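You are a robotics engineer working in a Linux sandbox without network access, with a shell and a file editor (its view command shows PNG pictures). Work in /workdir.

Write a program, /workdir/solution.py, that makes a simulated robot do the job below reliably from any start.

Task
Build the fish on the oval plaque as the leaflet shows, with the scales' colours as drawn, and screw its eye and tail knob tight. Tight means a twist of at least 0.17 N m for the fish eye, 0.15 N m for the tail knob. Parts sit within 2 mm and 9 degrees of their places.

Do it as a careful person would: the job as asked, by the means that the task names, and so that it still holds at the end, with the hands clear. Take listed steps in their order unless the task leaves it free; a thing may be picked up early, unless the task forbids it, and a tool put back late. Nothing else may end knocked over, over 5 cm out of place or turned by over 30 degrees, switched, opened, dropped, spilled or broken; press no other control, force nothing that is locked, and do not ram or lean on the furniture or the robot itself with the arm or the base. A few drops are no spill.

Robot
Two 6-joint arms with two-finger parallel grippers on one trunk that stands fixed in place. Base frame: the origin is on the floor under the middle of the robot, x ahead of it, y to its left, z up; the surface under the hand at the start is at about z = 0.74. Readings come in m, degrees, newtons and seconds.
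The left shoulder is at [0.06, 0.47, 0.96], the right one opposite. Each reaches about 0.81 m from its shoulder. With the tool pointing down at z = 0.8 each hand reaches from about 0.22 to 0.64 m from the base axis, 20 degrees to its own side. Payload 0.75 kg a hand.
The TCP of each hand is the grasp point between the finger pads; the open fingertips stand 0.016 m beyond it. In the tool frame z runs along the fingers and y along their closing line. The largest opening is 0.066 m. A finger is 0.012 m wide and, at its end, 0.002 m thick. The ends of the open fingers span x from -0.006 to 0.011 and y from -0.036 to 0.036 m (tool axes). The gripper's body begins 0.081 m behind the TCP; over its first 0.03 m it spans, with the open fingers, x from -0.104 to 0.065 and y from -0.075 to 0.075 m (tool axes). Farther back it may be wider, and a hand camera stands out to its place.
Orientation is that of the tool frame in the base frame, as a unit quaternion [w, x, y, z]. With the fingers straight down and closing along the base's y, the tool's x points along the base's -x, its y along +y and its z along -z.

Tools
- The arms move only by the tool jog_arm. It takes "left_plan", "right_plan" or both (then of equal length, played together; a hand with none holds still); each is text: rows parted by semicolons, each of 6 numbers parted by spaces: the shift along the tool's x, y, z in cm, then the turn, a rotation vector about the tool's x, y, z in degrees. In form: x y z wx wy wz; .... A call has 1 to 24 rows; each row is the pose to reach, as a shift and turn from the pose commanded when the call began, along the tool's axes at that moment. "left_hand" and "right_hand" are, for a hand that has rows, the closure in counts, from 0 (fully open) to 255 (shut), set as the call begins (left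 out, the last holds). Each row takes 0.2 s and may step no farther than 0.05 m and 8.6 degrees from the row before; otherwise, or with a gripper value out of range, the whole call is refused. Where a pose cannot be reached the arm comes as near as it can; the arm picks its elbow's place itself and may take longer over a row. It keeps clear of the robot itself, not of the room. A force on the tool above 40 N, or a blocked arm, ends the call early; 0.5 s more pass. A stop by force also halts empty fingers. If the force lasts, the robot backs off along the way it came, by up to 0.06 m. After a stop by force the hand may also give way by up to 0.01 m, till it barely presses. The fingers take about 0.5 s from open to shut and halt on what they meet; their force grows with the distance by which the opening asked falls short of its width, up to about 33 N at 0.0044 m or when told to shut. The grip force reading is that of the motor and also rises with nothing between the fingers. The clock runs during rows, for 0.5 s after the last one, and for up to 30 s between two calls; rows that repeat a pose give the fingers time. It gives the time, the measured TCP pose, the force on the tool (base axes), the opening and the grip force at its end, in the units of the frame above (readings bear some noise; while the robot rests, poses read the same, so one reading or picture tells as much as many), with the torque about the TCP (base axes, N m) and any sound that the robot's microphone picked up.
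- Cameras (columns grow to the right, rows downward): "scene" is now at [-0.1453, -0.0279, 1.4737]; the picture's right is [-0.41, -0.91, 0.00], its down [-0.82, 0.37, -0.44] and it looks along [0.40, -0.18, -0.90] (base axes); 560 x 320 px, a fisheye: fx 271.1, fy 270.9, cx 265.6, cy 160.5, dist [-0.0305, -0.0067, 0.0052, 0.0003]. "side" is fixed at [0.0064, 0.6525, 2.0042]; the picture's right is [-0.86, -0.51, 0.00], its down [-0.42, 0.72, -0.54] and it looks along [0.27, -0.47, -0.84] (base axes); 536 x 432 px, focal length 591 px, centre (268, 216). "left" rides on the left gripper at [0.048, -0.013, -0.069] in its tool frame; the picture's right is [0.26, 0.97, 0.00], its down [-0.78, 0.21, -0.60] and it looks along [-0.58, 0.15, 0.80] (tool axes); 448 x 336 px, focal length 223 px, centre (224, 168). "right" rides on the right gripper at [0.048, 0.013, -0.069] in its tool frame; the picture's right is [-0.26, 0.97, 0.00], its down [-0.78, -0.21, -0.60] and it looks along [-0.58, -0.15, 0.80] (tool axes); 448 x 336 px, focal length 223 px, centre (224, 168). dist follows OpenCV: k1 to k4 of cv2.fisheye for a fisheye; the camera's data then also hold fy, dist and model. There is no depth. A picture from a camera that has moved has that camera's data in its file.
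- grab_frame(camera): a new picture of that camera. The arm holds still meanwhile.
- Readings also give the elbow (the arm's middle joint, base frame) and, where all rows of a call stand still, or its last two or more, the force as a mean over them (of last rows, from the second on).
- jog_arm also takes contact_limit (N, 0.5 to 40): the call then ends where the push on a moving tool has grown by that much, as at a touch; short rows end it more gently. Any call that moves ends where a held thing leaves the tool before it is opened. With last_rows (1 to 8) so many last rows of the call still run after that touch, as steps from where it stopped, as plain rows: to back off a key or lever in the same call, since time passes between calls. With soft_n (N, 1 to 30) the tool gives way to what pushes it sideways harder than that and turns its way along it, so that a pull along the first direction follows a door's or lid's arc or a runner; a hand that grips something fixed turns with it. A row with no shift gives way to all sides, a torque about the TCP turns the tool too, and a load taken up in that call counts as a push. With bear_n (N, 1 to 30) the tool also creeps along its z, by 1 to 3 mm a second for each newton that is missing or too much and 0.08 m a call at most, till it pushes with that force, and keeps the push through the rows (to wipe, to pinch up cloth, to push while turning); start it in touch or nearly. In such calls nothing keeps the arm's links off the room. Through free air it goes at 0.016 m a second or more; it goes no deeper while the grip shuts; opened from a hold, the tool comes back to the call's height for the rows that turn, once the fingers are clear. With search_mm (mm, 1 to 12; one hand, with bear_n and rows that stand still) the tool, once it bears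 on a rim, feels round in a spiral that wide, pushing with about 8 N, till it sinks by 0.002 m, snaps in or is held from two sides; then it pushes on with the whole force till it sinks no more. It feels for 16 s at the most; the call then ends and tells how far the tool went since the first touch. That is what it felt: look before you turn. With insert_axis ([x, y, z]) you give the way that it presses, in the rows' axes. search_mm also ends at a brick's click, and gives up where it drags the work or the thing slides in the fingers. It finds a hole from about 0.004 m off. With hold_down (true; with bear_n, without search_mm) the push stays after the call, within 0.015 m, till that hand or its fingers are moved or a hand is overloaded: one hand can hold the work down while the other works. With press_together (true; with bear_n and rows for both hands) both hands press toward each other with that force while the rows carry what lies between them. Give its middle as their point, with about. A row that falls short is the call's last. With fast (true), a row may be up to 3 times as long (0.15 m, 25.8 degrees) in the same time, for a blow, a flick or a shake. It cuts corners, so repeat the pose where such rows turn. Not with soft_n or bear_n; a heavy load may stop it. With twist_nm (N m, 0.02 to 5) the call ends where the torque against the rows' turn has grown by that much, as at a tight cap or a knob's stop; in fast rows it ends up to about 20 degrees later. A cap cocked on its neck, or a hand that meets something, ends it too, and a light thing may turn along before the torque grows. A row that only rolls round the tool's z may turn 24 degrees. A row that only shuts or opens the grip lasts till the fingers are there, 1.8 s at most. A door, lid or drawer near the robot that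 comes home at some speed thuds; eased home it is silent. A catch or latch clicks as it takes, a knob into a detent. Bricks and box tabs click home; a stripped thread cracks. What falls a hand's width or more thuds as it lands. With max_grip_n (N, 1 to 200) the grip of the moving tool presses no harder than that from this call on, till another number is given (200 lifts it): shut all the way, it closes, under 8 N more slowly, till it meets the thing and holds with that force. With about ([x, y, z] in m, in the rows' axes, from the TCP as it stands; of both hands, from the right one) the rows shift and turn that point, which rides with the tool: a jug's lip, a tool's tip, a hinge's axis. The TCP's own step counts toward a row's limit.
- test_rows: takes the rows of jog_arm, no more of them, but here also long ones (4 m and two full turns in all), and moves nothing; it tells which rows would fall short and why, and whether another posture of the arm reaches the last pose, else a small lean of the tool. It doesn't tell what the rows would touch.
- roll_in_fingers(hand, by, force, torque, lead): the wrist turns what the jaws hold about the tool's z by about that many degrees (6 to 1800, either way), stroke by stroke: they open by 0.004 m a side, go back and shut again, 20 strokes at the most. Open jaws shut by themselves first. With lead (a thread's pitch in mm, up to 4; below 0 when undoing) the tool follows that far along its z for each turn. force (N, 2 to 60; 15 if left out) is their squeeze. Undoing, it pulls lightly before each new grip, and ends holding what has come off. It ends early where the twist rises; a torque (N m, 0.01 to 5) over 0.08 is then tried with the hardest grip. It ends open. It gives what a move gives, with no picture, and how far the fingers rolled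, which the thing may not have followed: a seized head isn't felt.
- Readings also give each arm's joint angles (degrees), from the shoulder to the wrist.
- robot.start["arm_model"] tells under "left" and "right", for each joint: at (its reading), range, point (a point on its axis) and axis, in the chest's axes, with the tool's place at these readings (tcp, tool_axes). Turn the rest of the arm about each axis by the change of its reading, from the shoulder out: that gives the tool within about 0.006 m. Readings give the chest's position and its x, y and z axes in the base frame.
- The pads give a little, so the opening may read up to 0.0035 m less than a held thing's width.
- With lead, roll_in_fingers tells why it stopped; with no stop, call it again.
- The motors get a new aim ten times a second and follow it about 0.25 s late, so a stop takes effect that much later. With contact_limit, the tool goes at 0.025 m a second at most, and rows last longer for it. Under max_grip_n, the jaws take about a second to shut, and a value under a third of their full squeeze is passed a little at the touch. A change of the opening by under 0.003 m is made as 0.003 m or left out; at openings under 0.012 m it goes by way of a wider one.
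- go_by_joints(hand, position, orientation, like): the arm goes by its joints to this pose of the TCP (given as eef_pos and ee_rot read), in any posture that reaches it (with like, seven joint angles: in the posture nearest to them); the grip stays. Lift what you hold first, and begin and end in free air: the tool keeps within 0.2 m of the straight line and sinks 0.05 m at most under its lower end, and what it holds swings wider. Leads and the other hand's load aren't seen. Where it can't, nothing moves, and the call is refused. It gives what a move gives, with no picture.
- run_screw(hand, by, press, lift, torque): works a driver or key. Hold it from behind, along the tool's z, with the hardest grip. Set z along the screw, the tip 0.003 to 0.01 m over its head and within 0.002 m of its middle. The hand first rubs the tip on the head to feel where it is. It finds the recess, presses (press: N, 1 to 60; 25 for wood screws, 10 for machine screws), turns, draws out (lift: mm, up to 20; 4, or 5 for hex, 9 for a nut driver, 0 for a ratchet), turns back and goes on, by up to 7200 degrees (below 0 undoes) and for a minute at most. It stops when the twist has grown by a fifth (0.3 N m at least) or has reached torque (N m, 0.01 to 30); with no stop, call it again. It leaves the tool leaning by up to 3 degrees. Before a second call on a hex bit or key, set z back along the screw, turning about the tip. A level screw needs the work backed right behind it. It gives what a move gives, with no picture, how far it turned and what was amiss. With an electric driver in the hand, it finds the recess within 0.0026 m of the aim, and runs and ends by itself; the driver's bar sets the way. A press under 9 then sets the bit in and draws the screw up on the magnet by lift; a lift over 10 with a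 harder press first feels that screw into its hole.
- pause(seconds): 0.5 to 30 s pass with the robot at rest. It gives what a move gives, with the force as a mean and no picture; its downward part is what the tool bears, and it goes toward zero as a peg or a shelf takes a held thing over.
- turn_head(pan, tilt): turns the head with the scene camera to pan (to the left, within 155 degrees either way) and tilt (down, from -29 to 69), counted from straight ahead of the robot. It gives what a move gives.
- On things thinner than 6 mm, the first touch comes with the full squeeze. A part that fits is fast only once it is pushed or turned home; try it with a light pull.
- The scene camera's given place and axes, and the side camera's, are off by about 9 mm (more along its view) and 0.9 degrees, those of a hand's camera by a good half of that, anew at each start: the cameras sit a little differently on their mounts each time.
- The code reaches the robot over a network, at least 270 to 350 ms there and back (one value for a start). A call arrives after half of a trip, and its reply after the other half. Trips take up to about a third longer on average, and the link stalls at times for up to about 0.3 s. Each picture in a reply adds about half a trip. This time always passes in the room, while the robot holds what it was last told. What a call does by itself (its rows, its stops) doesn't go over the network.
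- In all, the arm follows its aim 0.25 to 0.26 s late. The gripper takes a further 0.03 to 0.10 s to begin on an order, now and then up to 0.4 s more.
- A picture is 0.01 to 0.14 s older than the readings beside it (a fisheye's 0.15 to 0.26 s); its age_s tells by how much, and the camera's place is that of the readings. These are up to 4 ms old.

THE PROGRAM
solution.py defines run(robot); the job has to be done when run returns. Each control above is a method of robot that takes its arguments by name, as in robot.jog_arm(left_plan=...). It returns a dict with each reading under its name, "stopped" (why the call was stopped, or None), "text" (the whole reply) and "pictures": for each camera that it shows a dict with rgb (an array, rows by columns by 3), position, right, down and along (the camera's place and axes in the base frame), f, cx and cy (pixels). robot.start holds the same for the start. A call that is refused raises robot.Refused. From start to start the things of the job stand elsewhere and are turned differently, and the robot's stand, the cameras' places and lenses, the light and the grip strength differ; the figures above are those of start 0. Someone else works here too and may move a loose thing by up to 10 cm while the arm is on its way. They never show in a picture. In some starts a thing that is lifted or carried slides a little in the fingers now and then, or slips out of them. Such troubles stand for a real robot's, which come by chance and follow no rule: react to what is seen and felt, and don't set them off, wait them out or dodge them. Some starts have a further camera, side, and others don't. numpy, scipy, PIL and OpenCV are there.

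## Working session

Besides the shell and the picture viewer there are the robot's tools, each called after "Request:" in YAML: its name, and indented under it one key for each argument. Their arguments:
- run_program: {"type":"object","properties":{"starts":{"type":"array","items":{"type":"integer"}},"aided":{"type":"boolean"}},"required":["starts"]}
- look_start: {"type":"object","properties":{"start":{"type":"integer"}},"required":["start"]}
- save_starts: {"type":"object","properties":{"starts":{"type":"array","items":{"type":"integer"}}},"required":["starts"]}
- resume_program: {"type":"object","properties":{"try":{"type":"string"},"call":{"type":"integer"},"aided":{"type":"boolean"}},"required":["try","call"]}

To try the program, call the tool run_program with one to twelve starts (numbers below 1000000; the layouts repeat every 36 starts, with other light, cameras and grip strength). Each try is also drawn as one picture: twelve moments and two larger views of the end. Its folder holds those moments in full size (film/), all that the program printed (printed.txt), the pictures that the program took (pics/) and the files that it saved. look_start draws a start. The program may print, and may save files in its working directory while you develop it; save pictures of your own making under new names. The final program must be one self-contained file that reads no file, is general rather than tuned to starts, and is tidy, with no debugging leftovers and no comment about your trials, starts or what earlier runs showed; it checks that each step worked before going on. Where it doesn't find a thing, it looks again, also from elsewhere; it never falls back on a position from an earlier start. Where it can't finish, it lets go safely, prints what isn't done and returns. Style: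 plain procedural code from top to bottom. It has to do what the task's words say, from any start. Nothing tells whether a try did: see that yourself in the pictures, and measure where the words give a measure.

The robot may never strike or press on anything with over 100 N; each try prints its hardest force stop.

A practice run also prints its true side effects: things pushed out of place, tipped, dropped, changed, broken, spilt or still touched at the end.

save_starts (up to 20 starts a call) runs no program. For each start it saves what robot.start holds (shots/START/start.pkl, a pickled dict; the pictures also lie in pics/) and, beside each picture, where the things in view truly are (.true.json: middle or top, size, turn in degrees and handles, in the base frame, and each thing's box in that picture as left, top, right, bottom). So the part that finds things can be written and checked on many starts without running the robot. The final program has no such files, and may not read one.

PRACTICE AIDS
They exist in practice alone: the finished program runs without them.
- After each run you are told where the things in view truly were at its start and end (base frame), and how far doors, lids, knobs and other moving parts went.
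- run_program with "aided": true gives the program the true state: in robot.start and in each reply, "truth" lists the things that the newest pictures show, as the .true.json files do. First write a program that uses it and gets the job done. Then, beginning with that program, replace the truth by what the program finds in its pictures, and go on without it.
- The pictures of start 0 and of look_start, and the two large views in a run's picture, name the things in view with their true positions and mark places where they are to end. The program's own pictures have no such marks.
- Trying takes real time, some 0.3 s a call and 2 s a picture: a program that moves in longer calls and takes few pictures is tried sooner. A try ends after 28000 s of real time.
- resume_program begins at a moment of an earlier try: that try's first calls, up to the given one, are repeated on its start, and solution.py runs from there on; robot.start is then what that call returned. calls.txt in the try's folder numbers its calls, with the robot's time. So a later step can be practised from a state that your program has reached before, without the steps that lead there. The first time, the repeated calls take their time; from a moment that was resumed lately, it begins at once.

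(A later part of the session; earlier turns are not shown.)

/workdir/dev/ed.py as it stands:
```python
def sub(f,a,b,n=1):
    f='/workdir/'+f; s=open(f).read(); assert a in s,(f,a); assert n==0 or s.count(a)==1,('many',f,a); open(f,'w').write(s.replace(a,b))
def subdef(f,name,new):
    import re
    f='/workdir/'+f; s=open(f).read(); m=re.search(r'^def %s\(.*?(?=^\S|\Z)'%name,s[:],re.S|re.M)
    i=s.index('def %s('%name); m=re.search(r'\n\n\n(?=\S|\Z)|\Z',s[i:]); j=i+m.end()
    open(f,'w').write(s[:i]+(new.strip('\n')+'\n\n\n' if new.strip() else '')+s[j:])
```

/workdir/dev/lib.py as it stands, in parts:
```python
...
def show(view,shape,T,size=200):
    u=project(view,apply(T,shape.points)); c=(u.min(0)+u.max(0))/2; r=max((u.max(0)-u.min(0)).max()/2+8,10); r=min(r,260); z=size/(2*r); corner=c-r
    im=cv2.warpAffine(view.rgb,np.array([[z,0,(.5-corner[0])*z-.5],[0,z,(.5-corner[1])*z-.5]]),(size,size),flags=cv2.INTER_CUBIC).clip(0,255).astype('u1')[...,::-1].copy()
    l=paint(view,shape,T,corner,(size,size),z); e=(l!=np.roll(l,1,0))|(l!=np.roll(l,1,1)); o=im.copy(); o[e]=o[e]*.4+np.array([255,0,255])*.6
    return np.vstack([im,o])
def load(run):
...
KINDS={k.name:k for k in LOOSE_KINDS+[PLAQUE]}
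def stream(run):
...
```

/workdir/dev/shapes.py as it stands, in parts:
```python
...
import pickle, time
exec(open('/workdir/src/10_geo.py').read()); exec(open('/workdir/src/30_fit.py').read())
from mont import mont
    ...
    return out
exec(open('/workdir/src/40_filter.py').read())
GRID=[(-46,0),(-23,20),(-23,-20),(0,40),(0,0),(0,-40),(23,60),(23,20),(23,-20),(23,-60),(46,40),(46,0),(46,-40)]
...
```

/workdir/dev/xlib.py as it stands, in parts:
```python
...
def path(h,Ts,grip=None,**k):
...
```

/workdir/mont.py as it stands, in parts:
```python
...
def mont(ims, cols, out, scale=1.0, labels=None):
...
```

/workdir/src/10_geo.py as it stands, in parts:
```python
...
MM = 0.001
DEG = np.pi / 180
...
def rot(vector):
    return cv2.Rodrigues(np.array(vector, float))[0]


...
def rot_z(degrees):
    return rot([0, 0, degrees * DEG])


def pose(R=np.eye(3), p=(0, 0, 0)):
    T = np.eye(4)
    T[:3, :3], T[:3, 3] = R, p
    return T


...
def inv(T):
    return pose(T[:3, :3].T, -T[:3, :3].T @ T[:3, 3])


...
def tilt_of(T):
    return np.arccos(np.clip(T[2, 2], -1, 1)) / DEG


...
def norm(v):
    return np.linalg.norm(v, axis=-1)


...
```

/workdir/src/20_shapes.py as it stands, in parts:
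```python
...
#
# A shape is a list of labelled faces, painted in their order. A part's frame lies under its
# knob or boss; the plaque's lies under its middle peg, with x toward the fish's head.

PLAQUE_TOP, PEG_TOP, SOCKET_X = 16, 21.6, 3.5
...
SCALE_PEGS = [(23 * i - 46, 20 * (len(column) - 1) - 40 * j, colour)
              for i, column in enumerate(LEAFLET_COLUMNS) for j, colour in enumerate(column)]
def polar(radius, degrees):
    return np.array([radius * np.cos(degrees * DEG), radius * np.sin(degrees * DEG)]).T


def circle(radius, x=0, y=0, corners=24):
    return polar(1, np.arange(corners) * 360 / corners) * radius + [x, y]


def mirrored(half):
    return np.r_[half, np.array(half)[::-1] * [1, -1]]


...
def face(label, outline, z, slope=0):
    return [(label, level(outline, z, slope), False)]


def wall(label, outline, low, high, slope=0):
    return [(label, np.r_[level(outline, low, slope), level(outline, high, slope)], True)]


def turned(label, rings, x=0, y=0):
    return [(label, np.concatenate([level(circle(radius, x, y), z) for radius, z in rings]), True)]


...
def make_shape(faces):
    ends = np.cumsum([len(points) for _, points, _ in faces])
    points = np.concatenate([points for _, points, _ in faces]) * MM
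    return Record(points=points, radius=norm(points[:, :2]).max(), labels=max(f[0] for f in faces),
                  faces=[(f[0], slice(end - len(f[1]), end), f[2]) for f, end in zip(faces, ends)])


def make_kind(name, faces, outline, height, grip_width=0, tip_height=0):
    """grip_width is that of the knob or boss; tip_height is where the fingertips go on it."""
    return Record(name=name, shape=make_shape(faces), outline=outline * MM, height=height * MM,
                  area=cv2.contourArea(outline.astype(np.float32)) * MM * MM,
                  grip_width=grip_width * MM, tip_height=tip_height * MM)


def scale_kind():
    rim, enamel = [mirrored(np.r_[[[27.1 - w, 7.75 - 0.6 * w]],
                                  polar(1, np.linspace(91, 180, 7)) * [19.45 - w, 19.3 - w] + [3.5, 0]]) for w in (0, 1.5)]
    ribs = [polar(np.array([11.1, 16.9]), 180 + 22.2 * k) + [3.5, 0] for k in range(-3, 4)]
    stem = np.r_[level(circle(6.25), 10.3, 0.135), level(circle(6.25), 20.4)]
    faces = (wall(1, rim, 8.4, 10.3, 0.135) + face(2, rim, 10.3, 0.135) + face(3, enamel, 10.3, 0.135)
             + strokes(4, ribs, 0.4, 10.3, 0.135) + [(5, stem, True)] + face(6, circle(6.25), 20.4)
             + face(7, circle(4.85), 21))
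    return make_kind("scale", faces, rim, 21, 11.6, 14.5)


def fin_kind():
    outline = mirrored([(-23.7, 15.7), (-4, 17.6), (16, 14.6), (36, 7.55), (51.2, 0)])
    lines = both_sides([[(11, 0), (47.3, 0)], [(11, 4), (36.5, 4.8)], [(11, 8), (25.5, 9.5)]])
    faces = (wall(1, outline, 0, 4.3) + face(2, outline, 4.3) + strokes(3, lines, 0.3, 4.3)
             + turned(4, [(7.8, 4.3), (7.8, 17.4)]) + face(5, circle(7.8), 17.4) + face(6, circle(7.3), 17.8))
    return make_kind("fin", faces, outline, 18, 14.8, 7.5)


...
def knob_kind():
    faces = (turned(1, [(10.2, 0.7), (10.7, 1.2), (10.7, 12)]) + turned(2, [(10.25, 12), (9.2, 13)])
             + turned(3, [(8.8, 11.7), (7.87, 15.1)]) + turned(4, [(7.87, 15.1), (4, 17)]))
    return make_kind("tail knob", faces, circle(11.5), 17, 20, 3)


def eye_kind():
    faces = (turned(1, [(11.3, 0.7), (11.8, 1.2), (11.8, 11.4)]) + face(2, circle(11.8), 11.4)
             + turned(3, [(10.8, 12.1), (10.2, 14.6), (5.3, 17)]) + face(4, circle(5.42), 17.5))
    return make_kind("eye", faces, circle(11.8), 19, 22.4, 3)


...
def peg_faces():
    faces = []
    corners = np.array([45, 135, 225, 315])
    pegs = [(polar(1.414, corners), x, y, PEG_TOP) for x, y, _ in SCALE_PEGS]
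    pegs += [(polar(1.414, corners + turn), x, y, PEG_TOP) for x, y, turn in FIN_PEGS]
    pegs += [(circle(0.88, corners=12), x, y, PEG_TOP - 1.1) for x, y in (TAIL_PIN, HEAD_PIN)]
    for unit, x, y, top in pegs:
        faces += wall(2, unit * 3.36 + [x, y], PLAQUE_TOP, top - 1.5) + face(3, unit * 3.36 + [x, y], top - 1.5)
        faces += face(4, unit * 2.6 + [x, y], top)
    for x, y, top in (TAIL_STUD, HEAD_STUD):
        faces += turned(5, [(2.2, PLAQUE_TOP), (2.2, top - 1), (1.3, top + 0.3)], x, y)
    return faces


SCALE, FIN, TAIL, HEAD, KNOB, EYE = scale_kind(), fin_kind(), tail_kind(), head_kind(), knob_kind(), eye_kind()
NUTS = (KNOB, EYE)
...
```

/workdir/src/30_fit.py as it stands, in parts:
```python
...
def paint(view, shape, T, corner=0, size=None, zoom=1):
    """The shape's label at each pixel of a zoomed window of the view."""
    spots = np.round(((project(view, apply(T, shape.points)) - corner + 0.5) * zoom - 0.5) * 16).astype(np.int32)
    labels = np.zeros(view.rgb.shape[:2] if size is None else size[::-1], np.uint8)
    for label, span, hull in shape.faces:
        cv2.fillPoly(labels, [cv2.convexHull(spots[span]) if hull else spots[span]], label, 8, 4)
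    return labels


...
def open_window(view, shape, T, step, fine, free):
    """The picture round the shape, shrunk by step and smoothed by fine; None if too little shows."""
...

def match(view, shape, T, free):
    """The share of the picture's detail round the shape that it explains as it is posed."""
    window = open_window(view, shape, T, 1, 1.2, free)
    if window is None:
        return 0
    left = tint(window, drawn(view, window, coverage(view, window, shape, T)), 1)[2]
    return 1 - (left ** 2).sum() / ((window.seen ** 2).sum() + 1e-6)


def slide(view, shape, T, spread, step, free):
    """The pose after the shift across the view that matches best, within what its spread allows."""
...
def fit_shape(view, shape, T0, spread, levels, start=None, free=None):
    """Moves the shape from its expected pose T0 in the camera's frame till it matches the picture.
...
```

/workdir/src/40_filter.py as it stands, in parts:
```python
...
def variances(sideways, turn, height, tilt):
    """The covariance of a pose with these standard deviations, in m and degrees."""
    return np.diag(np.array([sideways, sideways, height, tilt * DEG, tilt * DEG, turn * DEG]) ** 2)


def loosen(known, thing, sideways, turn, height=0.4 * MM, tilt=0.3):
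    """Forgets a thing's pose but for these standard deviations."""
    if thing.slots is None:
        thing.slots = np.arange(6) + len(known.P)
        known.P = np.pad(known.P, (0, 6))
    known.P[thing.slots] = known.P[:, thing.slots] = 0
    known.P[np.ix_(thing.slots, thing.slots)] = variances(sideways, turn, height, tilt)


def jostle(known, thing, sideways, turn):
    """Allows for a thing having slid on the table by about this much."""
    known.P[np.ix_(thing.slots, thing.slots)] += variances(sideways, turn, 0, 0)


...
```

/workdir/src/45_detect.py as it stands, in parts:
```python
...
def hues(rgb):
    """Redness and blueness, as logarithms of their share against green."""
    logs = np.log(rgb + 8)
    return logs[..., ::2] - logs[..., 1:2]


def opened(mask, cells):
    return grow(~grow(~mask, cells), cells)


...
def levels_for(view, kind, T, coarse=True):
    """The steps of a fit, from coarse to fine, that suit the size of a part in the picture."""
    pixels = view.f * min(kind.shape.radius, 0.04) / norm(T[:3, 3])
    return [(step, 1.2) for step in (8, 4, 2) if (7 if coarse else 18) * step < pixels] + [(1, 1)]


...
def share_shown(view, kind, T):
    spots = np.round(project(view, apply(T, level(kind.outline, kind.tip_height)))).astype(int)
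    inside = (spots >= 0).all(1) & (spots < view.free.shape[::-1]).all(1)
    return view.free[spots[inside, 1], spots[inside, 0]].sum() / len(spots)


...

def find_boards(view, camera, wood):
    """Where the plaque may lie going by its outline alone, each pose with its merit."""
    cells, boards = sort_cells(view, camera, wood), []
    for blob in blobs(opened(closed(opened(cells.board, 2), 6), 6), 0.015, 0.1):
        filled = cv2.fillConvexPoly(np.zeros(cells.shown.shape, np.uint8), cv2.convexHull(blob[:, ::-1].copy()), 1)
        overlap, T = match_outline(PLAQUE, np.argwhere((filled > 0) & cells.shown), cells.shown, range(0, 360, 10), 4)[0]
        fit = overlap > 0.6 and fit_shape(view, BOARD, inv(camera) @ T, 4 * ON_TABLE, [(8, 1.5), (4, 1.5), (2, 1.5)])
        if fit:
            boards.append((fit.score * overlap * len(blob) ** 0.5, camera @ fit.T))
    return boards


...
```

View /workdir/v/a.png

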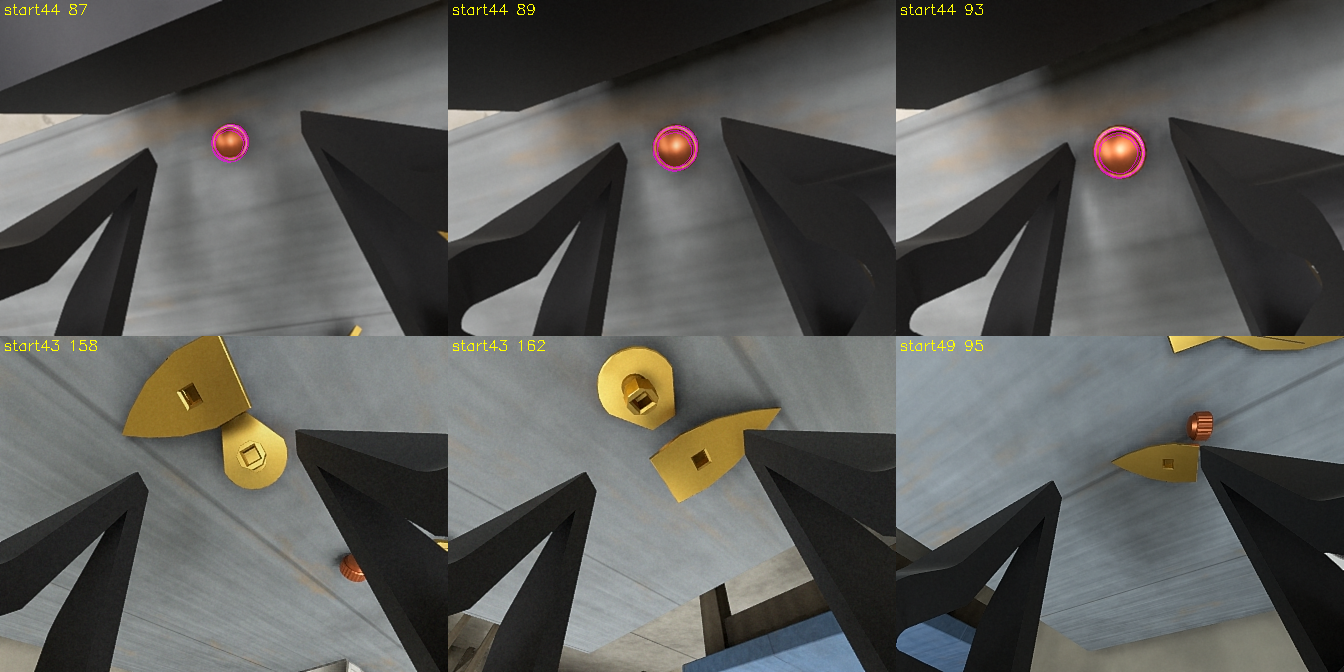

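```bash
cd /workdir && python3 - <<'E'
import sys; sys.path.insert(0,'dev')
from ed import *
f='src/20_shapes.py'
sub(f,'''# A shape is a list of labelled faces, painted in their order. A part's frame lies under its
# knob or boss;''','''# A shape is a list of labelled faces, from the bottom up. A part's frame lies under its
# knob or boss;''')
subdef(f,'make_kind','''
def make_kind(name, faces, outline, height, grip_width=0, tip_height=0, falls=()):
    """grip_width is that of the knob or boss; tip_height is where the fingertips go on it.
    falls are the ways it may lie after a fall: the direction of its low side and its tilt."""
    shape, outline = make_shape(faces), outline * MM
    middle = np.r_[(outline.min(0) + outline.max(0)) / 2, 0.4 * height * MM]
    turns = [rot(rot_z(side)[:, 1] * tilt * DEG) for side, tilt in [(0, 0), *falls]]
    rests = [pose(R, np.r_[-(R @ middle)[:2], -(shape.points @ R[2]).min()]) for R in turns]
    return Record(name=name, shape=shape, outline=outline, height=height * MM, middle=middle, rests=rests,
                  area=cv2.contourArea(outline.astype(np.float32)), grip_width=grip_width * MM, tip_height=tip_height * MM)
''')
sub(f,'def mirrored(half):','''def square(half, x=0):
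    return np.array([(1, 1), (-1, 1), (-1, -1), (1, -1)]) * half + [x, 0]


def mirrored(half):''')
sub(f,'''    faces = (wall(1, rim, 8.4, 10.3, 0.135) + face(2''','''    socket = circle(7, SOCKET_X, corners=8)
    faces = (face(4, square(4, SOCKET_X), 0) + face(6, socket, 0) + wall(5, socket, 0, 8) + face(3, rim, 8.4, 0.135)
             + wall(1, rim, 8.4, 10.3, 0.135) + face(2''')
sub(f,'''rim, 21, 11.6, 14.5)''','''rim, 21, 11.6, 14.5, [(0, 146), (60, 138), (-60, 138), (180, 140), (0, 180)])''')
sub(f,'''    faces = (wall(1, outline, 0, 4.3) + face''','''    faces = (face(3, square(4), 0) + face(2, outline, 0)
             + wall(1, outline, 0, 4.3) + face''')
sub(f,'''18, 14.8, 7.5)''','''18, 14.8, 7.5, [(0, 163), (90, 125), (-90, 125), (180, 139), (0, 180)])''')
sub(f,'''    faces = (turned(1, [(10.2, 0.7)''','''    faces = (face(5, circle(3), 0.7) + face(2, circle(10.2), 0.7)
             + turned(1, [(10.2, 0.7)''')
sub(f,'''    faces = (turned(1, [(11.3, 0.7)''','''    faces = (face(4, circle(3), 0.7) + face(2, circle(11.3), 0.7)
             + turned(1, [(11.3, 0.7)''')
sub(f,'17, 20, 3)','17, 20, 3, [(0, 90), (0, 180)])'); sub(f,'19, 22.4, 3)','19, 22.4, 3, [(0, 90), (0, 180)])')
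sub(f,'''    corners = np.array([45, 135, 225, 315])
    pegs = [(polar(1.414, corners), x, y, PEG_TOP) for x, y, _ in SCALE_PEGS]
    pegs += [(polar(1.414, corners + turn), x''','''    pegs = [(square(1), x, y, PEG_TOP) for x, y, _ in SCALE_PEGS]
    pegs += [(square(1) @ rot_z(-turn)[:2, :2], x''')
sub('src/30_fit.py','''    for label, span, hull in shape.faces:
''','''    from_below = len(shape.faces) > 4 and -T[:3, 2] @ T[:3, 3] < 0.008
    for label, span, hull in shape.faces[::-1 if from_below else 1]:
''')
sub('src/30_fit.py','len(shape.faces) > 4 and ','')
sub('src/30_fit.py','def match(view, shape, T, free):','def match(view, shape, T, free, step=1):')
sub('src/30_fit.py','open_window(view, shape, T, 1, 1.2, free)','open_window(view, shape, T, step, 1.2, free)')
sub('src/45_detect.py','def find_boards(','''def fit_fallen(view, camera, kind, spot, lift=0):
    """The best fit of a part that lies in any way near a spot, propped up by about lift."""
    tries = []
    for rest in kind.rests:
        for turn in [0] if kind in NUTS and abs(rest[2, 2]) > 0.9 else range(0, 360, 30):
            lying = pose(rot_z(turn), spot + [0, 0, lift]) @ rest
            T, spread = inv(camera) @ lying, on_level(lying, variances(0.006, 12, 0.005 + lift / 2, 7 + 400 * lift))
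            step = min(levels_for(view, kind, T)[0][0], 2)
            start = slide(view, kind.shape, T, spread, step, view.free)
            tries.append((match(view, kind.shape, start, view.free, step), T, spread, start))
    fits = [fit_shape(view, kind.shape, T, spread, levels_for(view, kind, T), start)
            for _, T, spread, start in sorted(tries, key=lambda entry: -entry[0])[:12]]
    return max((fit for fit in fits if fit), key=lambda fit: fit.score - 0.003 * fit.strain, default=None)


def find_boards(''')
sub('src/40_filter.py','def loosen(','''def on_level(T, spread):
    """A covariance in the table's axes turned into those of the pose T."""
    turn = np.kron(np.eye(2), T[:3, :3])
    return turn.T @ spread @ turn


def loosen(''')
sub('src/40_filter.py','= variances(sideways, turn, height, tilt)\n','= on_level(thing.T, variances(sideways, turn, height, tilt))\n')
sub('src/40_filter.py','+= variances(sideways, turn, 0, 0)','+= on_level(thing.T, variances(sideways, turn, 0, 0))')
E
cat > dev/f1.py <<'E'
exec(open('/workdir/dev/lib.py').read())
O=[]
for run in sorted(os.path.basename(r) for r in glob.glob('/workdir/runs/022_*'))[int(sys.argv[1])::2]:
    L,V=stream(run); seen={}
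    for e in L:
        if e['what']=='call' and e['n'] in V:
            v=V[e['n']]
            for t in e['r'].get('truth') or []:
                k=KINDS.get(t['name'].split()[-1])
                if k in (SCALE,FIN) and t['centre'][2]<.76 and t['tilt']>100:
                    T=inv(v.C)@pose(p=t['centre'][:2]+[.74]); d=norm(T[:3,3]); key=(round(t['centre'][0],2),round(t['centre'][1],2),d<.16)
                    if d<.33 and T[2,3]>.05 and share_shown(v,SCALE,T)==1 and seen.get(key,0)<2:
                        seen[key]=seen.get(key,0)+1; t0=time.time(); f=fit_fallen(v,v.C,k,np.array(t['centre'][:2]+[.74]))
                        O.append(dict(v=v,T=f.T,kind=k.name,score=f.score,tilt=t['tilt'],d=d,dt=time.time()-t0))
pickle.dump(O,open('/tmp/f%s.pkl'%sys.argv[1],'wb'))
E
cat > dev/f2.py <<'E'
exec(open('/workdir/dev/lib.py').read())
O=[Record(**o) for i in (0,1) for o in pickle.load(open('/tmp/f%d.pkl'%i,'rb'))]; O.sort(key=lambda o:(o.kind,o.d)); print(len(O),np.mean([o.dt for o in O]))
mont([show(o.v,KINDS[o.kind].shape,o.T,110) for o in O],15,'/workdir/v/a.png',1,['%d/%d %.0f'%(o.tilt,tilt_of(o.v.C@o.T),100*o.score) for o in O])
E
time (python3 dev/f1.py 0 & python3 dev/f1.py 1; wait); python3 dev/f2.py
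```

```text
40 1.496884685754776
real	0m34.419s
user	1m0.419s
sys	0m0.730s
```

View /workdir/v/a.png

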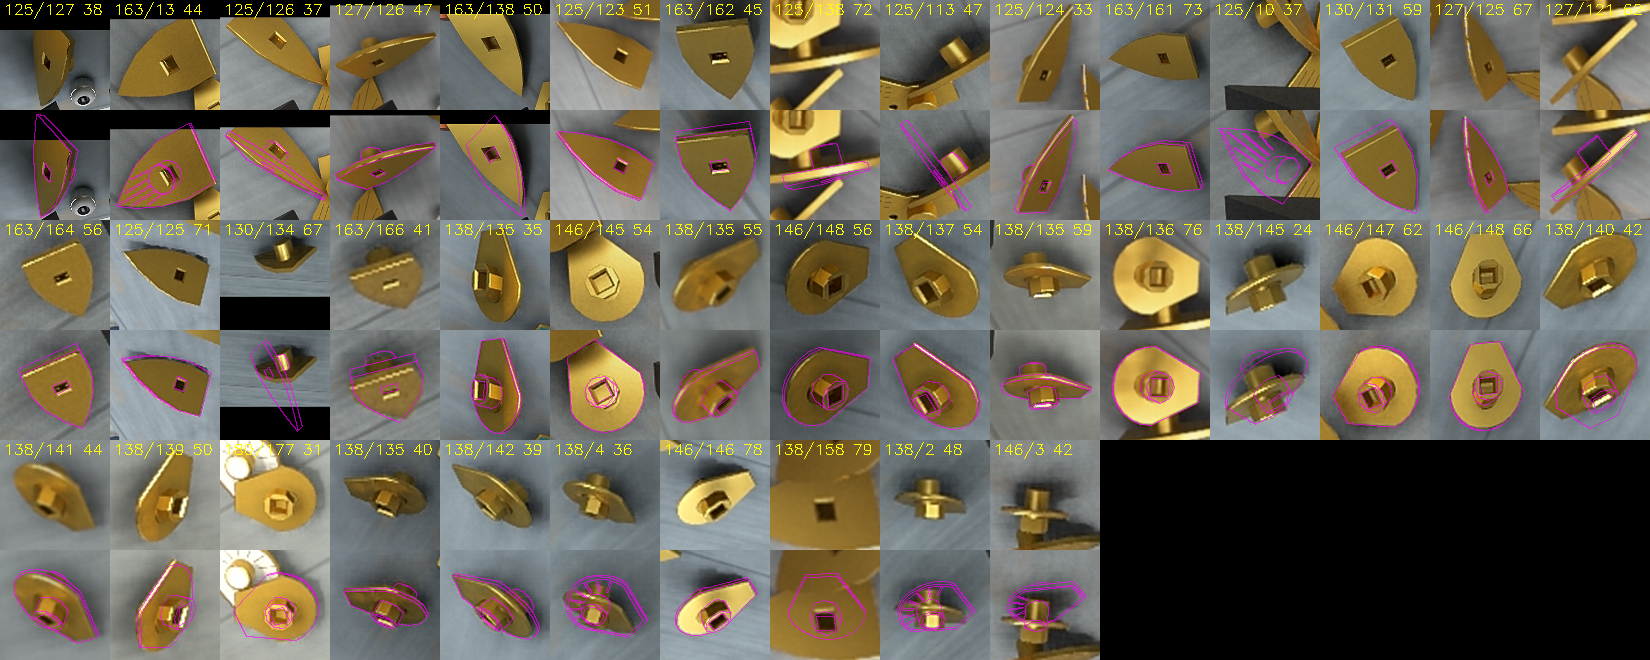

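```bash
cd /workdir && python3 - <<'E'
import sys; sys.path.insert(0,'dev')
from ed import *
sub('src/45_detect.py','def opened(','''def unshaded(view):
    """The view with its hues stressed and its light and shade toned down."""
    light = np.log(view.rgb.mean(2) + 20)
    return Record(**{**vars(view), "rgb": np.dstack([hues(view.rgb + 12) * 100, light * 30])})


def opened(''')
sub('dev/f1.py','fit_fallen(v,','fit_fallen(unshaded(v),')
E
time (python3 dev/f1.py 0 & python3 dev/f1.py 1; wait); python3 dev/f2.py
```

```text
40 1.5043129801750184
real	0m34.798s
user	1m0.619s
sys	0m0.778s
```

View /workdir/v/a.png

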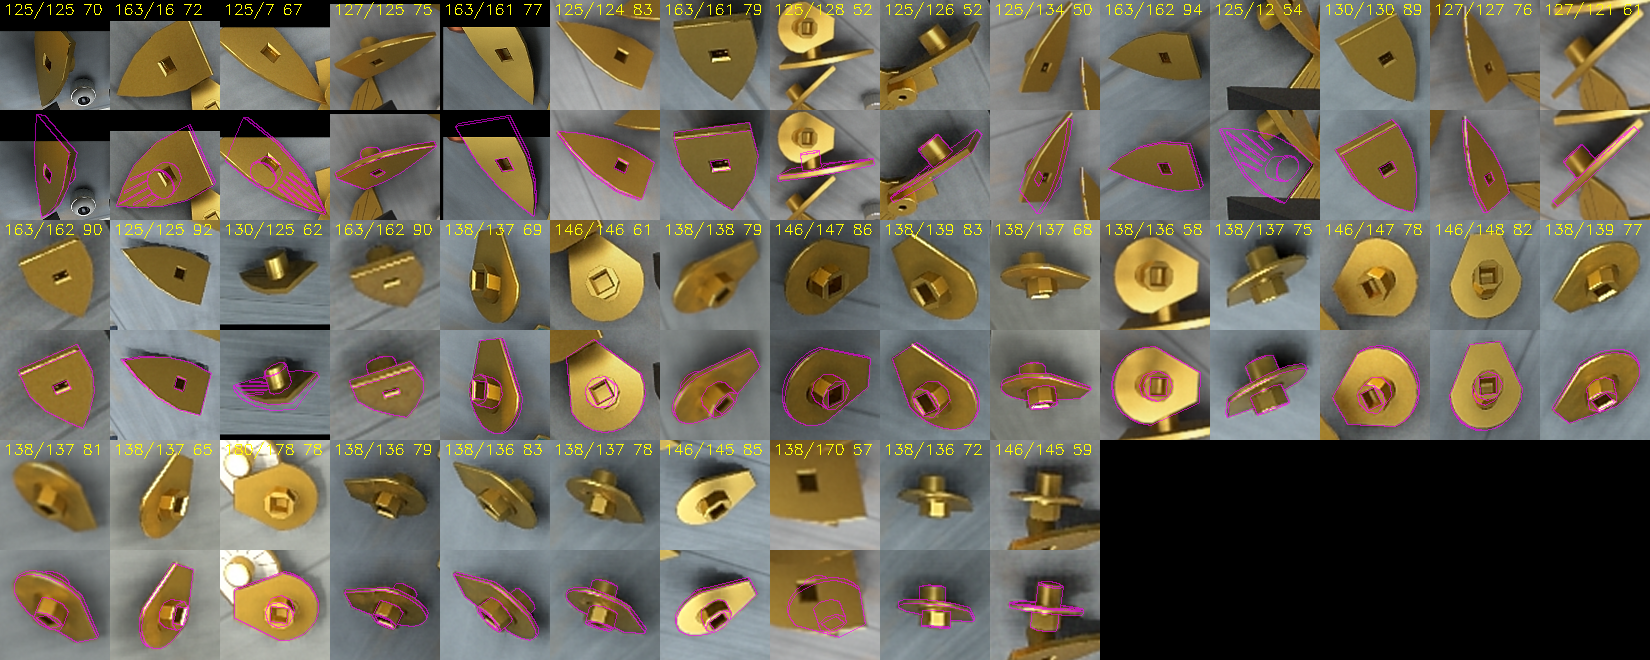

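```bash
cd /workdir && wc -l src/*.py && cat src/10_geo.py src/15_kin.py src/20_shapes.py
```

```text
   90 src/10_geo.py
   56 src/15_kin.py
  166 src/20_shapes.py
  149 src/30_fit.py
   57 src/35_fingers.py
   99 src/40_filter.py
  225 src/45_detect.py
  190 src/50_move.py
  201 src/55_survey.py
  116 src/60_plan.py
   50 src/65_search.py
  291 src/70_handle.py
   89 src/80_task.py
 1779 total
"""Builds the fish on the oval plaque and screws its tail knob and eye tight."""
from types import SimpleNamespace as Record

import cv2
import numpy as np
from scipy.ndimage import map_coordinates, median_filter, minimum_filter1d
from scipy.spatial.transform import Rotation

cv2.setNumThreads(1)
MM = 0.001
DEG = np.pi / 180
TABLE_Z = 0.74
HANDS = ("left", "right")


# ---------------------------------------------------------------- geometry

def rot(vector):
    return cv2.Rodrigues(np.array(vector, float))[0]


def rotvec(R):
    return Rotation.from_matrix(R).as_rotvec()


def rot_z(degrees):
    return rot([0, 0, degrees * DEG])


def pose(R=np.eye(3), p=(0, 0, 0)):
    T = np.eye(4)
    T[:3, :3], T[:3, 3] = R, p
    return T


def shift(x, y, z):
    return pose(p=(x, y, z))


def inv(T):
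    return pose(T[:3, :3].T, -T[:3, :3].T @ T[:3, 3])


def apply(T, points):
    return np.asarray(points) @ T[:3, :3].T + T[:3, 3]


def nudge(x):
    """The pose for a shift and a rotation vector."""
    return pose(rot(x[3:]), x[:3])


def gap(A, B):
    """The nudge that leads from A to B, in A's axes."""
    D = inv(A) @ B
    return np.r_[D[:3, 3], rotvec(D[:3, :3])]


def carried_to(T):
    """The matrix that turns a small nudge of a frame into that of a frame at T in it."""
    R = T[:3, :3].T
    return np.block([[R, R @ np.cross(T[:3, 3], np.eye(3))], [np.zeros((3, 3)), R]])


def tilt_of(T):
    return np.arccos(np.clip(T[2, 2], -1, 1)) / DEG


def yaw_of(T):
    return np.arctan2(T[1, 0] - T[0, 1], T[0, 0] + T[1, 1]) / DEG


def wrap(degrees):
    return (degrees + 180) % 360 - 180


def norm(v):
    return np.linalg.norm(v, axis=-1)


def from_axes(axes, p):
    u, _, vt = np.linalg.svd(np.array(axes, float).T)
    return pose(u @ vt, p)


def tool_axes(heading, pitch=0, roll=0):
    """Fingers down, leaning by pitch toward the heading; with no roll the camera trails."""
    return rot_z(heading) @ rot([0, -pitch * DEG, 0]) @ np.diag([-1., 1, -1]) @ rot_z(-roll)


# ---------------------------------------------------------------- the arms' kinematics

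SHOULDER = {"left": np.array([0.06, 0.47, 0.96]), "right": np.array([0.06, -0.47, 0.96])}
JOINT_SIGNS = {"left": np.array([-1, 1, 1, -1, 1, -1]), "right": np.ones(6)}
JOINT_AXES = np.eye(3)[[2, 1, 1, 2, 1, 2]]
LINKS = np.array([[0, 0, 0], [0.05955, 0, 0.3], [0, 0, 0.3], [0, 0, 0], [0, 0, 0], [0, 0, 0.2]])


def joint_frames(hand, q):
    frames = [pose(p=SHOULDER[hand])]
    for axis, link, angle in zip(JOINT_AXES, LINKS, q):
        frames.append(frames[-1] @ pose(rot(axis * angle * DEG)) @ pose(p=link))
    return frames


def forward(hand, q):
    return joint_frames(hand, q)[-1]


def inverse(hand, T):
    """Joint angles in degrees, elbow up, for one tool pose or a stack of them."""
    x, y, z = np.moveaxis(T[..., :3, 3] - LINKS[5, 2] * T[..., :3, 2] - SHOULDER[hand], -1, 0)
    upper, fore, span = norm(LINKS[1]), norm(LINKS[2]), np.sqrt(x * x + y * y + z * z)
    crook = np.arctan2(LINKS[1, 0], LINKS[1, 2])
    bend = np.arccos(np.clip((span ** 2 - upper ** 2 - fore ** 2) / (2 * upper * fore), -1, 1))
    pan = np.arctan2(y, x)
    lean = np.arctan2(np.hypot(x, y), z) - np.arctan2(fore * np.sin(bend), upper + fore * np.cos(bend))
    forearm = Rotation.from_euler("ZY", np.c_[pan.ravel(), (lean + bend).ravel()]).as_matrix()
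    W = np.swapaxes(forearm, 1, 2).reshape(T[..., :3, :3].shape) @ T[..., :3, :3]
    wrist = [np.arctan2(W[..., 1, 2], W[..., 0, 2]), np.arccos(np.clip(W[..., 2, 2], -1, 1)),
             np.arctan2(W[..., 2, 1], -W[..., 2, 0])]
    return np.stack([pan, lean - crook, bend + crook] + wrist, -1) / DEG


def sag_levers(hand, q):
    """The lever of the hand's weight about each joint."""
    frames = joint_frames(hand, q)
    mass = apply(frames[-1], [0, 0, -0.1])
    return np.array([-np.cross(F[:3, :3] @ axis, mass - F[:3, 3])[2] for F, axis in zip(frames, JOINT_AXES)])


def trails(hand, q):
    """By how much each joint's command exceeds its angle while that angle falls, and while it rises."""
    return (np.array([[-0.1, -0.14, -0.06, -0.14, -0.17, -0.15], [0.1, 0.2, -0.05, 0.17, 0.22, 0.2]])
            - np.array([[0, 3.9, 3, 0, 0, 0], [0, 1.1, 0, 0, 0, 0]]) * sag_levers(hand, q))


def read_joints(reading, hand):
    """Joint angles from a reading, made finer by the tool's position."""
    q = np.delete(reading[hand + "_joint angles"], 2) * JOINT_SIGNS[hand]
    frames = joint_frames(hand, q)
    tcp = frames[-1][:3, 3]
    J = np.array([np.cross(F[:3, :3] @ axis, tcp - F[:3, 3]) for F, axis in zip(frames, JOINT_AXES)]).T
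    return q + np.linalg.pinv(J) @ (np.array(reading[hand + "_eef_pos"]) - tcp) / DEG


# ---------------------------------------------------------------- the kit's shapes, in mm
#
# A shape is a list of labelled faces, from the bottom up. A part's frame lies under its
# knob or boss; the plaque's lies under its middle peg, with x toward the fish's head.

PLAQUE_TOP, PEG_TOP, SOCKET_X = 16, 21.6, 3.5
OVAL_MIDDLE = np.array([-12, 0, 0]) * MM
TAIL_STUD, TAIL_PIN = (-83, 0, 42.2), (-106.1, 0)
HEAD_STUD, HEAD_PIN = (93.1, 8.7, 48.5), (114.2, -8)
FIN_PEGS = [(-34, 64, 130), (-34, -64, -130)]
LEAFLET_COLUMNS = [["teal"], ["red", "red"], ["white", "teal", "white"], ["teal", "red", "red", "teal"],
                   ["red", "white", "red"]]
SCALE_PEGS = [(23 * i - 46, 20 * (len(column) - 1) - 40 * j, colour)
              for i, column in enumerate(LEAFLET_COLUMNS) for j, colour in enumerate(column)]


def polar(radius, degrees):
    return np.array([radius * np.cos(degrees * DEG), radius * np.sin(degrees * DEG)]).T


def circle(radius, x=0, y=0, corners=24):
    return polar(1, np.arange(corners) * 360 / corners) * radius + [x, y]


def square(half, x=0):
    return np.array([(1, 1), (-1, 1), (-1, -1), (1, -1)]) * half + [x, 0]


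def mirrored(half):
    return np.r_[half, np.array(half)[::-1] * [1, -1]]


def level(outline, z, slope=0):
    outline = np.array(outline, float)
    return np.c_[outline, z - slope * outline[:, 0]]


def face(label, outline, z, slope=0):
    return [(label, level(outline, z, slope), False)]


def wall(label, outline, low, high, slope=0):
    return [(label, np.r_[level(outline, low, slope), level(outline, high, slope)], True)]


def turned(label, rings, x=0, y=0):
    return [(label, np.concatenate([level(circle(radius, x, y), z) for radius, z in rings]), True)]


def strokes(label, lines, width, z, slope=0):
    faces = []
    for line in lines:
        for a, b in zip(np.array(line, float), np.array(line, float)[1:]):
            side = (b - a)[::-1] * [1, -1] * width / 2 / norm(b - a)
            faces += face(label, [a + side, b + side, b - side, a - side], z, slope)
    return faces


def both_sides(lines):
    return [np.array(line) * [1, side] for line in lines for side in (1, -1)]


def make_shape(faces):
    ends = np.cumsum([len(points) for _, points, _ in faces])
    points = np.concatenate([points for _, points, _ in faces]) * MM
    return Record(points=points, radius=norm(points[:, :2]).max(), labels=max(f[0] for f in faces),
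                  faces=[(f[0], slice(end - len(f[1]), end), f[2]) for f, end in zip(faces, ends)])


def make_kind(name, faces, outline, height, grip_width=0, tip_height=0, falls=()):
    """grip_width is that of the knob or boss; tip_height is where the fingertips go on it.
    falls are the ways it may lie after a fall: the direction of its low side and its tilt."""
    shape, outline = make_shape(faces), outline * MM
    middle = np.r_[(outline.min(0) + outline.max(0)) / 2, 0.4 * height * MM]
    turns = [rot(rot_z(side)[:, 1] * tilt * DEG) for side, tilt in [(0, 0), *falls]]
    rests = [pose(R, np.r_[-(R @ middle)[:2], -(shape.points @ R[2]).min()]) for R in turns]
    return Record(name=name, shape=shape, outline=outline, height=height * MM, middle=middle, rests=rests,
                  area=cv2.contourArea(outline.astype(np.float32)), grip_width=grip_width * MM, tip_height=tip_height * MM)


def scale_kind():
    rim, enamel = [mirrored(np.r_[[[27.1 - w, 7.75 - 0.6 * w]],
                                  polar(1, np.linspace(91, 180, 7)) * [19.45 - w, 19.3 - w] + [3.5, 0]]) for w in (0, 1.5)]
    ribs = [polar(np.array([11.1, 16.9]), 180 + 22.2 * k) + [3.5, 0] for k in range(-3, 4)]
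    stem = np.r_[level(circle(6.25), 10.3, 0.135), level(circle(6.25), 20.4)]
    socket = circle(7, SOCKET_X, corners=8)
    faces = (face(4, square(4, SOCKET_X), 0) + face(6, socket, 0) + wall(5, socket, 0, 8) + face(3, rim, 8.4, 0.135)
             + wall(1, rim, 8.4, 10.3, 0.135) + face(2, rim, 10.3, 0.135) + face(3, enamel, 10.3, 0.135)
             + strokes(4, ribs, 0.4, 10.3, 0.135) + [(5, stem, True)] + face(6, circle(6.25), 20.4)
             + face(7, circle(4.85), 21))
    return make_kind("scale", faces, rim, 21, 11.6, 14.5, [(0, 146), (60, 138), (-60, 138), (180, 140), (0, 180)])


def fin_kind():
    outline = mirrored([(-23.7, 15.7), (-4, 17.6), (16, 14.6), (36, 7.55), (51.2, 0)])
    lines = both_sides([[(11, 0), (47.3, 0)], [(11, 4), (36.5, 4.8)], [(11, 8), (25.5, 9.5)]])
    faces = (face(3, square(4), 0) + face(2, outline, 0)
             + wall(1, outline, 0, 4.3) + face(2, outline, 4.3) + strokes(3, lines, 0.3, 4.3)
             + turned(4, [(7.8, 4.3), (7.8, 17.4)]) + face(5, circle(7.8), 17.4) + face(6, circle(7.3), 17.8))
    return make_kind("fin", faces, outline, 18, 14.8, 7.5, [(0, 163), (90, 125), (-90, 125), (180, 139), (0, 180)])


def tail_kind():
    outline = mirrored([(26.7, 10.8), (-4.9, 17.8), (-25.2, 38), (-49.2, 50.9), (-76.8, 57.8), (-66, 31.2),
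                        (-53.2, 13.3), (-37, 0)])
    lines = both_sides([[(-14.9, 21.4), (-51.2, 47.9)], [(-16.8, 16.4), (-71.8, 54.4)],
                        [(-22.3, 13.5), (-64.7, 36.2)], [(-28.9, 9.2), (-56.4, 22)]])
    faces = (face(1, outline, 1) + face(2, outline, 4.7) + strokes(3, lines, 0.3, 4.7) + face(4, circle(3.4, -23.1), 4.7)
             + turned(5, [(10.55, 4.7), (10.55, 15.2)]) + face(6, circle(10.55), 15.2) + face(7, circle(10.4), 16)
             + face(8, circle(2.85), 16))
    return make_kind("tail", faces, outline, 16, 21.5, 7.5)


def head_kind():
    outline = mirrored([(-38.6, 65.85), (-20.8, 62.3), (-0.8, 51.4), (19.2, 35.4), (35, 17.6), (44.8, 2.8)]) - [0, 9]
    t = np.linspace(-1, 1, 9)
    lines = [np.c_[12 * t * t - 34.55, 56.7 * t - 9], np.c_[10.25 * t * t - 27.6, 48.6 * t - 9],
             [(43.3, -11), (34, -16.4), (21.2, -26.8), (18.2, -34.6)]]
    faces = (wall(1, outline, 10.4, 13.8) + face(2, outline, 13.8) + strokes(3, lines, 0.4, 13.8)
             + turned(4, [(13.9, 13.8), (13.9, 21.2)]) + face(5, circle(13.9), 21.2) + face(6, circle(13.6), 22.1)
             + face(7, circle(3.3), 22.1))
    return make_kind("head", faces, outline, 22.1, 27.8, 16)


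def knob_kind():
    faces = (face(5, circle(3), 0.7) + face(2, circle(10.2), 0.7)
             + turned(1, [(10.2, 0.7), (10.7, 1.2), (10.7, 12)]) + turned(2, [(10.25, 12), (9.2, 13)])
             + turned(3, [(8.8, 11.7), (7.87, 15.1)]) + turned(4, [(7.87, 15.1), (4, 17)]))
    return make_kind("tail knob", faces, circle(11.5), 17, 20, 3, [(0, 90), (0, 180)])


def eye_kind():
    faces = (face(4, circle(3), 0.7) + face(2, circle(11.3), 0.7)
             + turned(1, [(11.3, 0.7), (11.8, 1.2), (11.8, 11.4)]) + face(2, circle(11.8), 11.4)
             + turned(3, [(10.8, 12.1), (10.2, 14.6), (5.3, 17)]) + face(4, circle(5.42), 17.5))
    return make_kind("eye", faces, circle(11.8), 19, 22.4, 3, [(0, 90), (0, 180)])


def oval(a, b):
    return circle(np.array([a, b]), OVAL_MIDDLE[0] / MM, 0, 96)


def rim_faces(inner_label):
    return face(1, oval(169.5, 119.4), PLAQUE_TOP) + face(inner_label, oval(168.7, 118.6), PLAQUE_TOP)


def peg_faces():
    faces = []
    pegs = [(square(1), x, y, PEG_TOP) for x, y, _ in SCALE_PEGS]
    pegs += [(square(1) @ rot_z(-turn)[:2, :2], x, y, PEG_TOP) for x, y, turn in FIN_PEGS]
    pegs += [(circle(0.88, corners=12), x, y, PEG_TOP - 1.1) for x, y in (TAIL_PIN, HEAD_PIN)]
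    for unit, x, y, top in pegs:
        faces += wall(2, unit * 3.36 + [x, y], PLAQUE_TOP, top - 1.5) + face(3, unit * 3.36 + [x, y], top - 1.5)
        faces += face(4, unit * 2.6 + [x, y], top)
    for x, y, top in (TAIL_STUD, HEAD_STUD):
        faces += turned(5, [(2.2, PLAQUE_TOP), (2.2, top - 1), (1.3, top + 0.3)], x, y)
    return faces


SCALE, FIN, TAIL, HEAD, KNOB, EYE = scale_kind(), fin_kind(), tail_kind(), head_kind(), knob_kind(), eye_kind()
NUTS = (KNOB, EYE)
PLAQUE = make_kind("plaque", rim_faces(0) + peg_faces(), oval(175, 124.5), 48)
PEGS, RIM = make_shape(peg_faces()), make_shape(rim_faces(0))
BOARD = make_shape(wall(2, oval(174, 124), 0, PLAQUE_TOP) + rim_faces(3))
```

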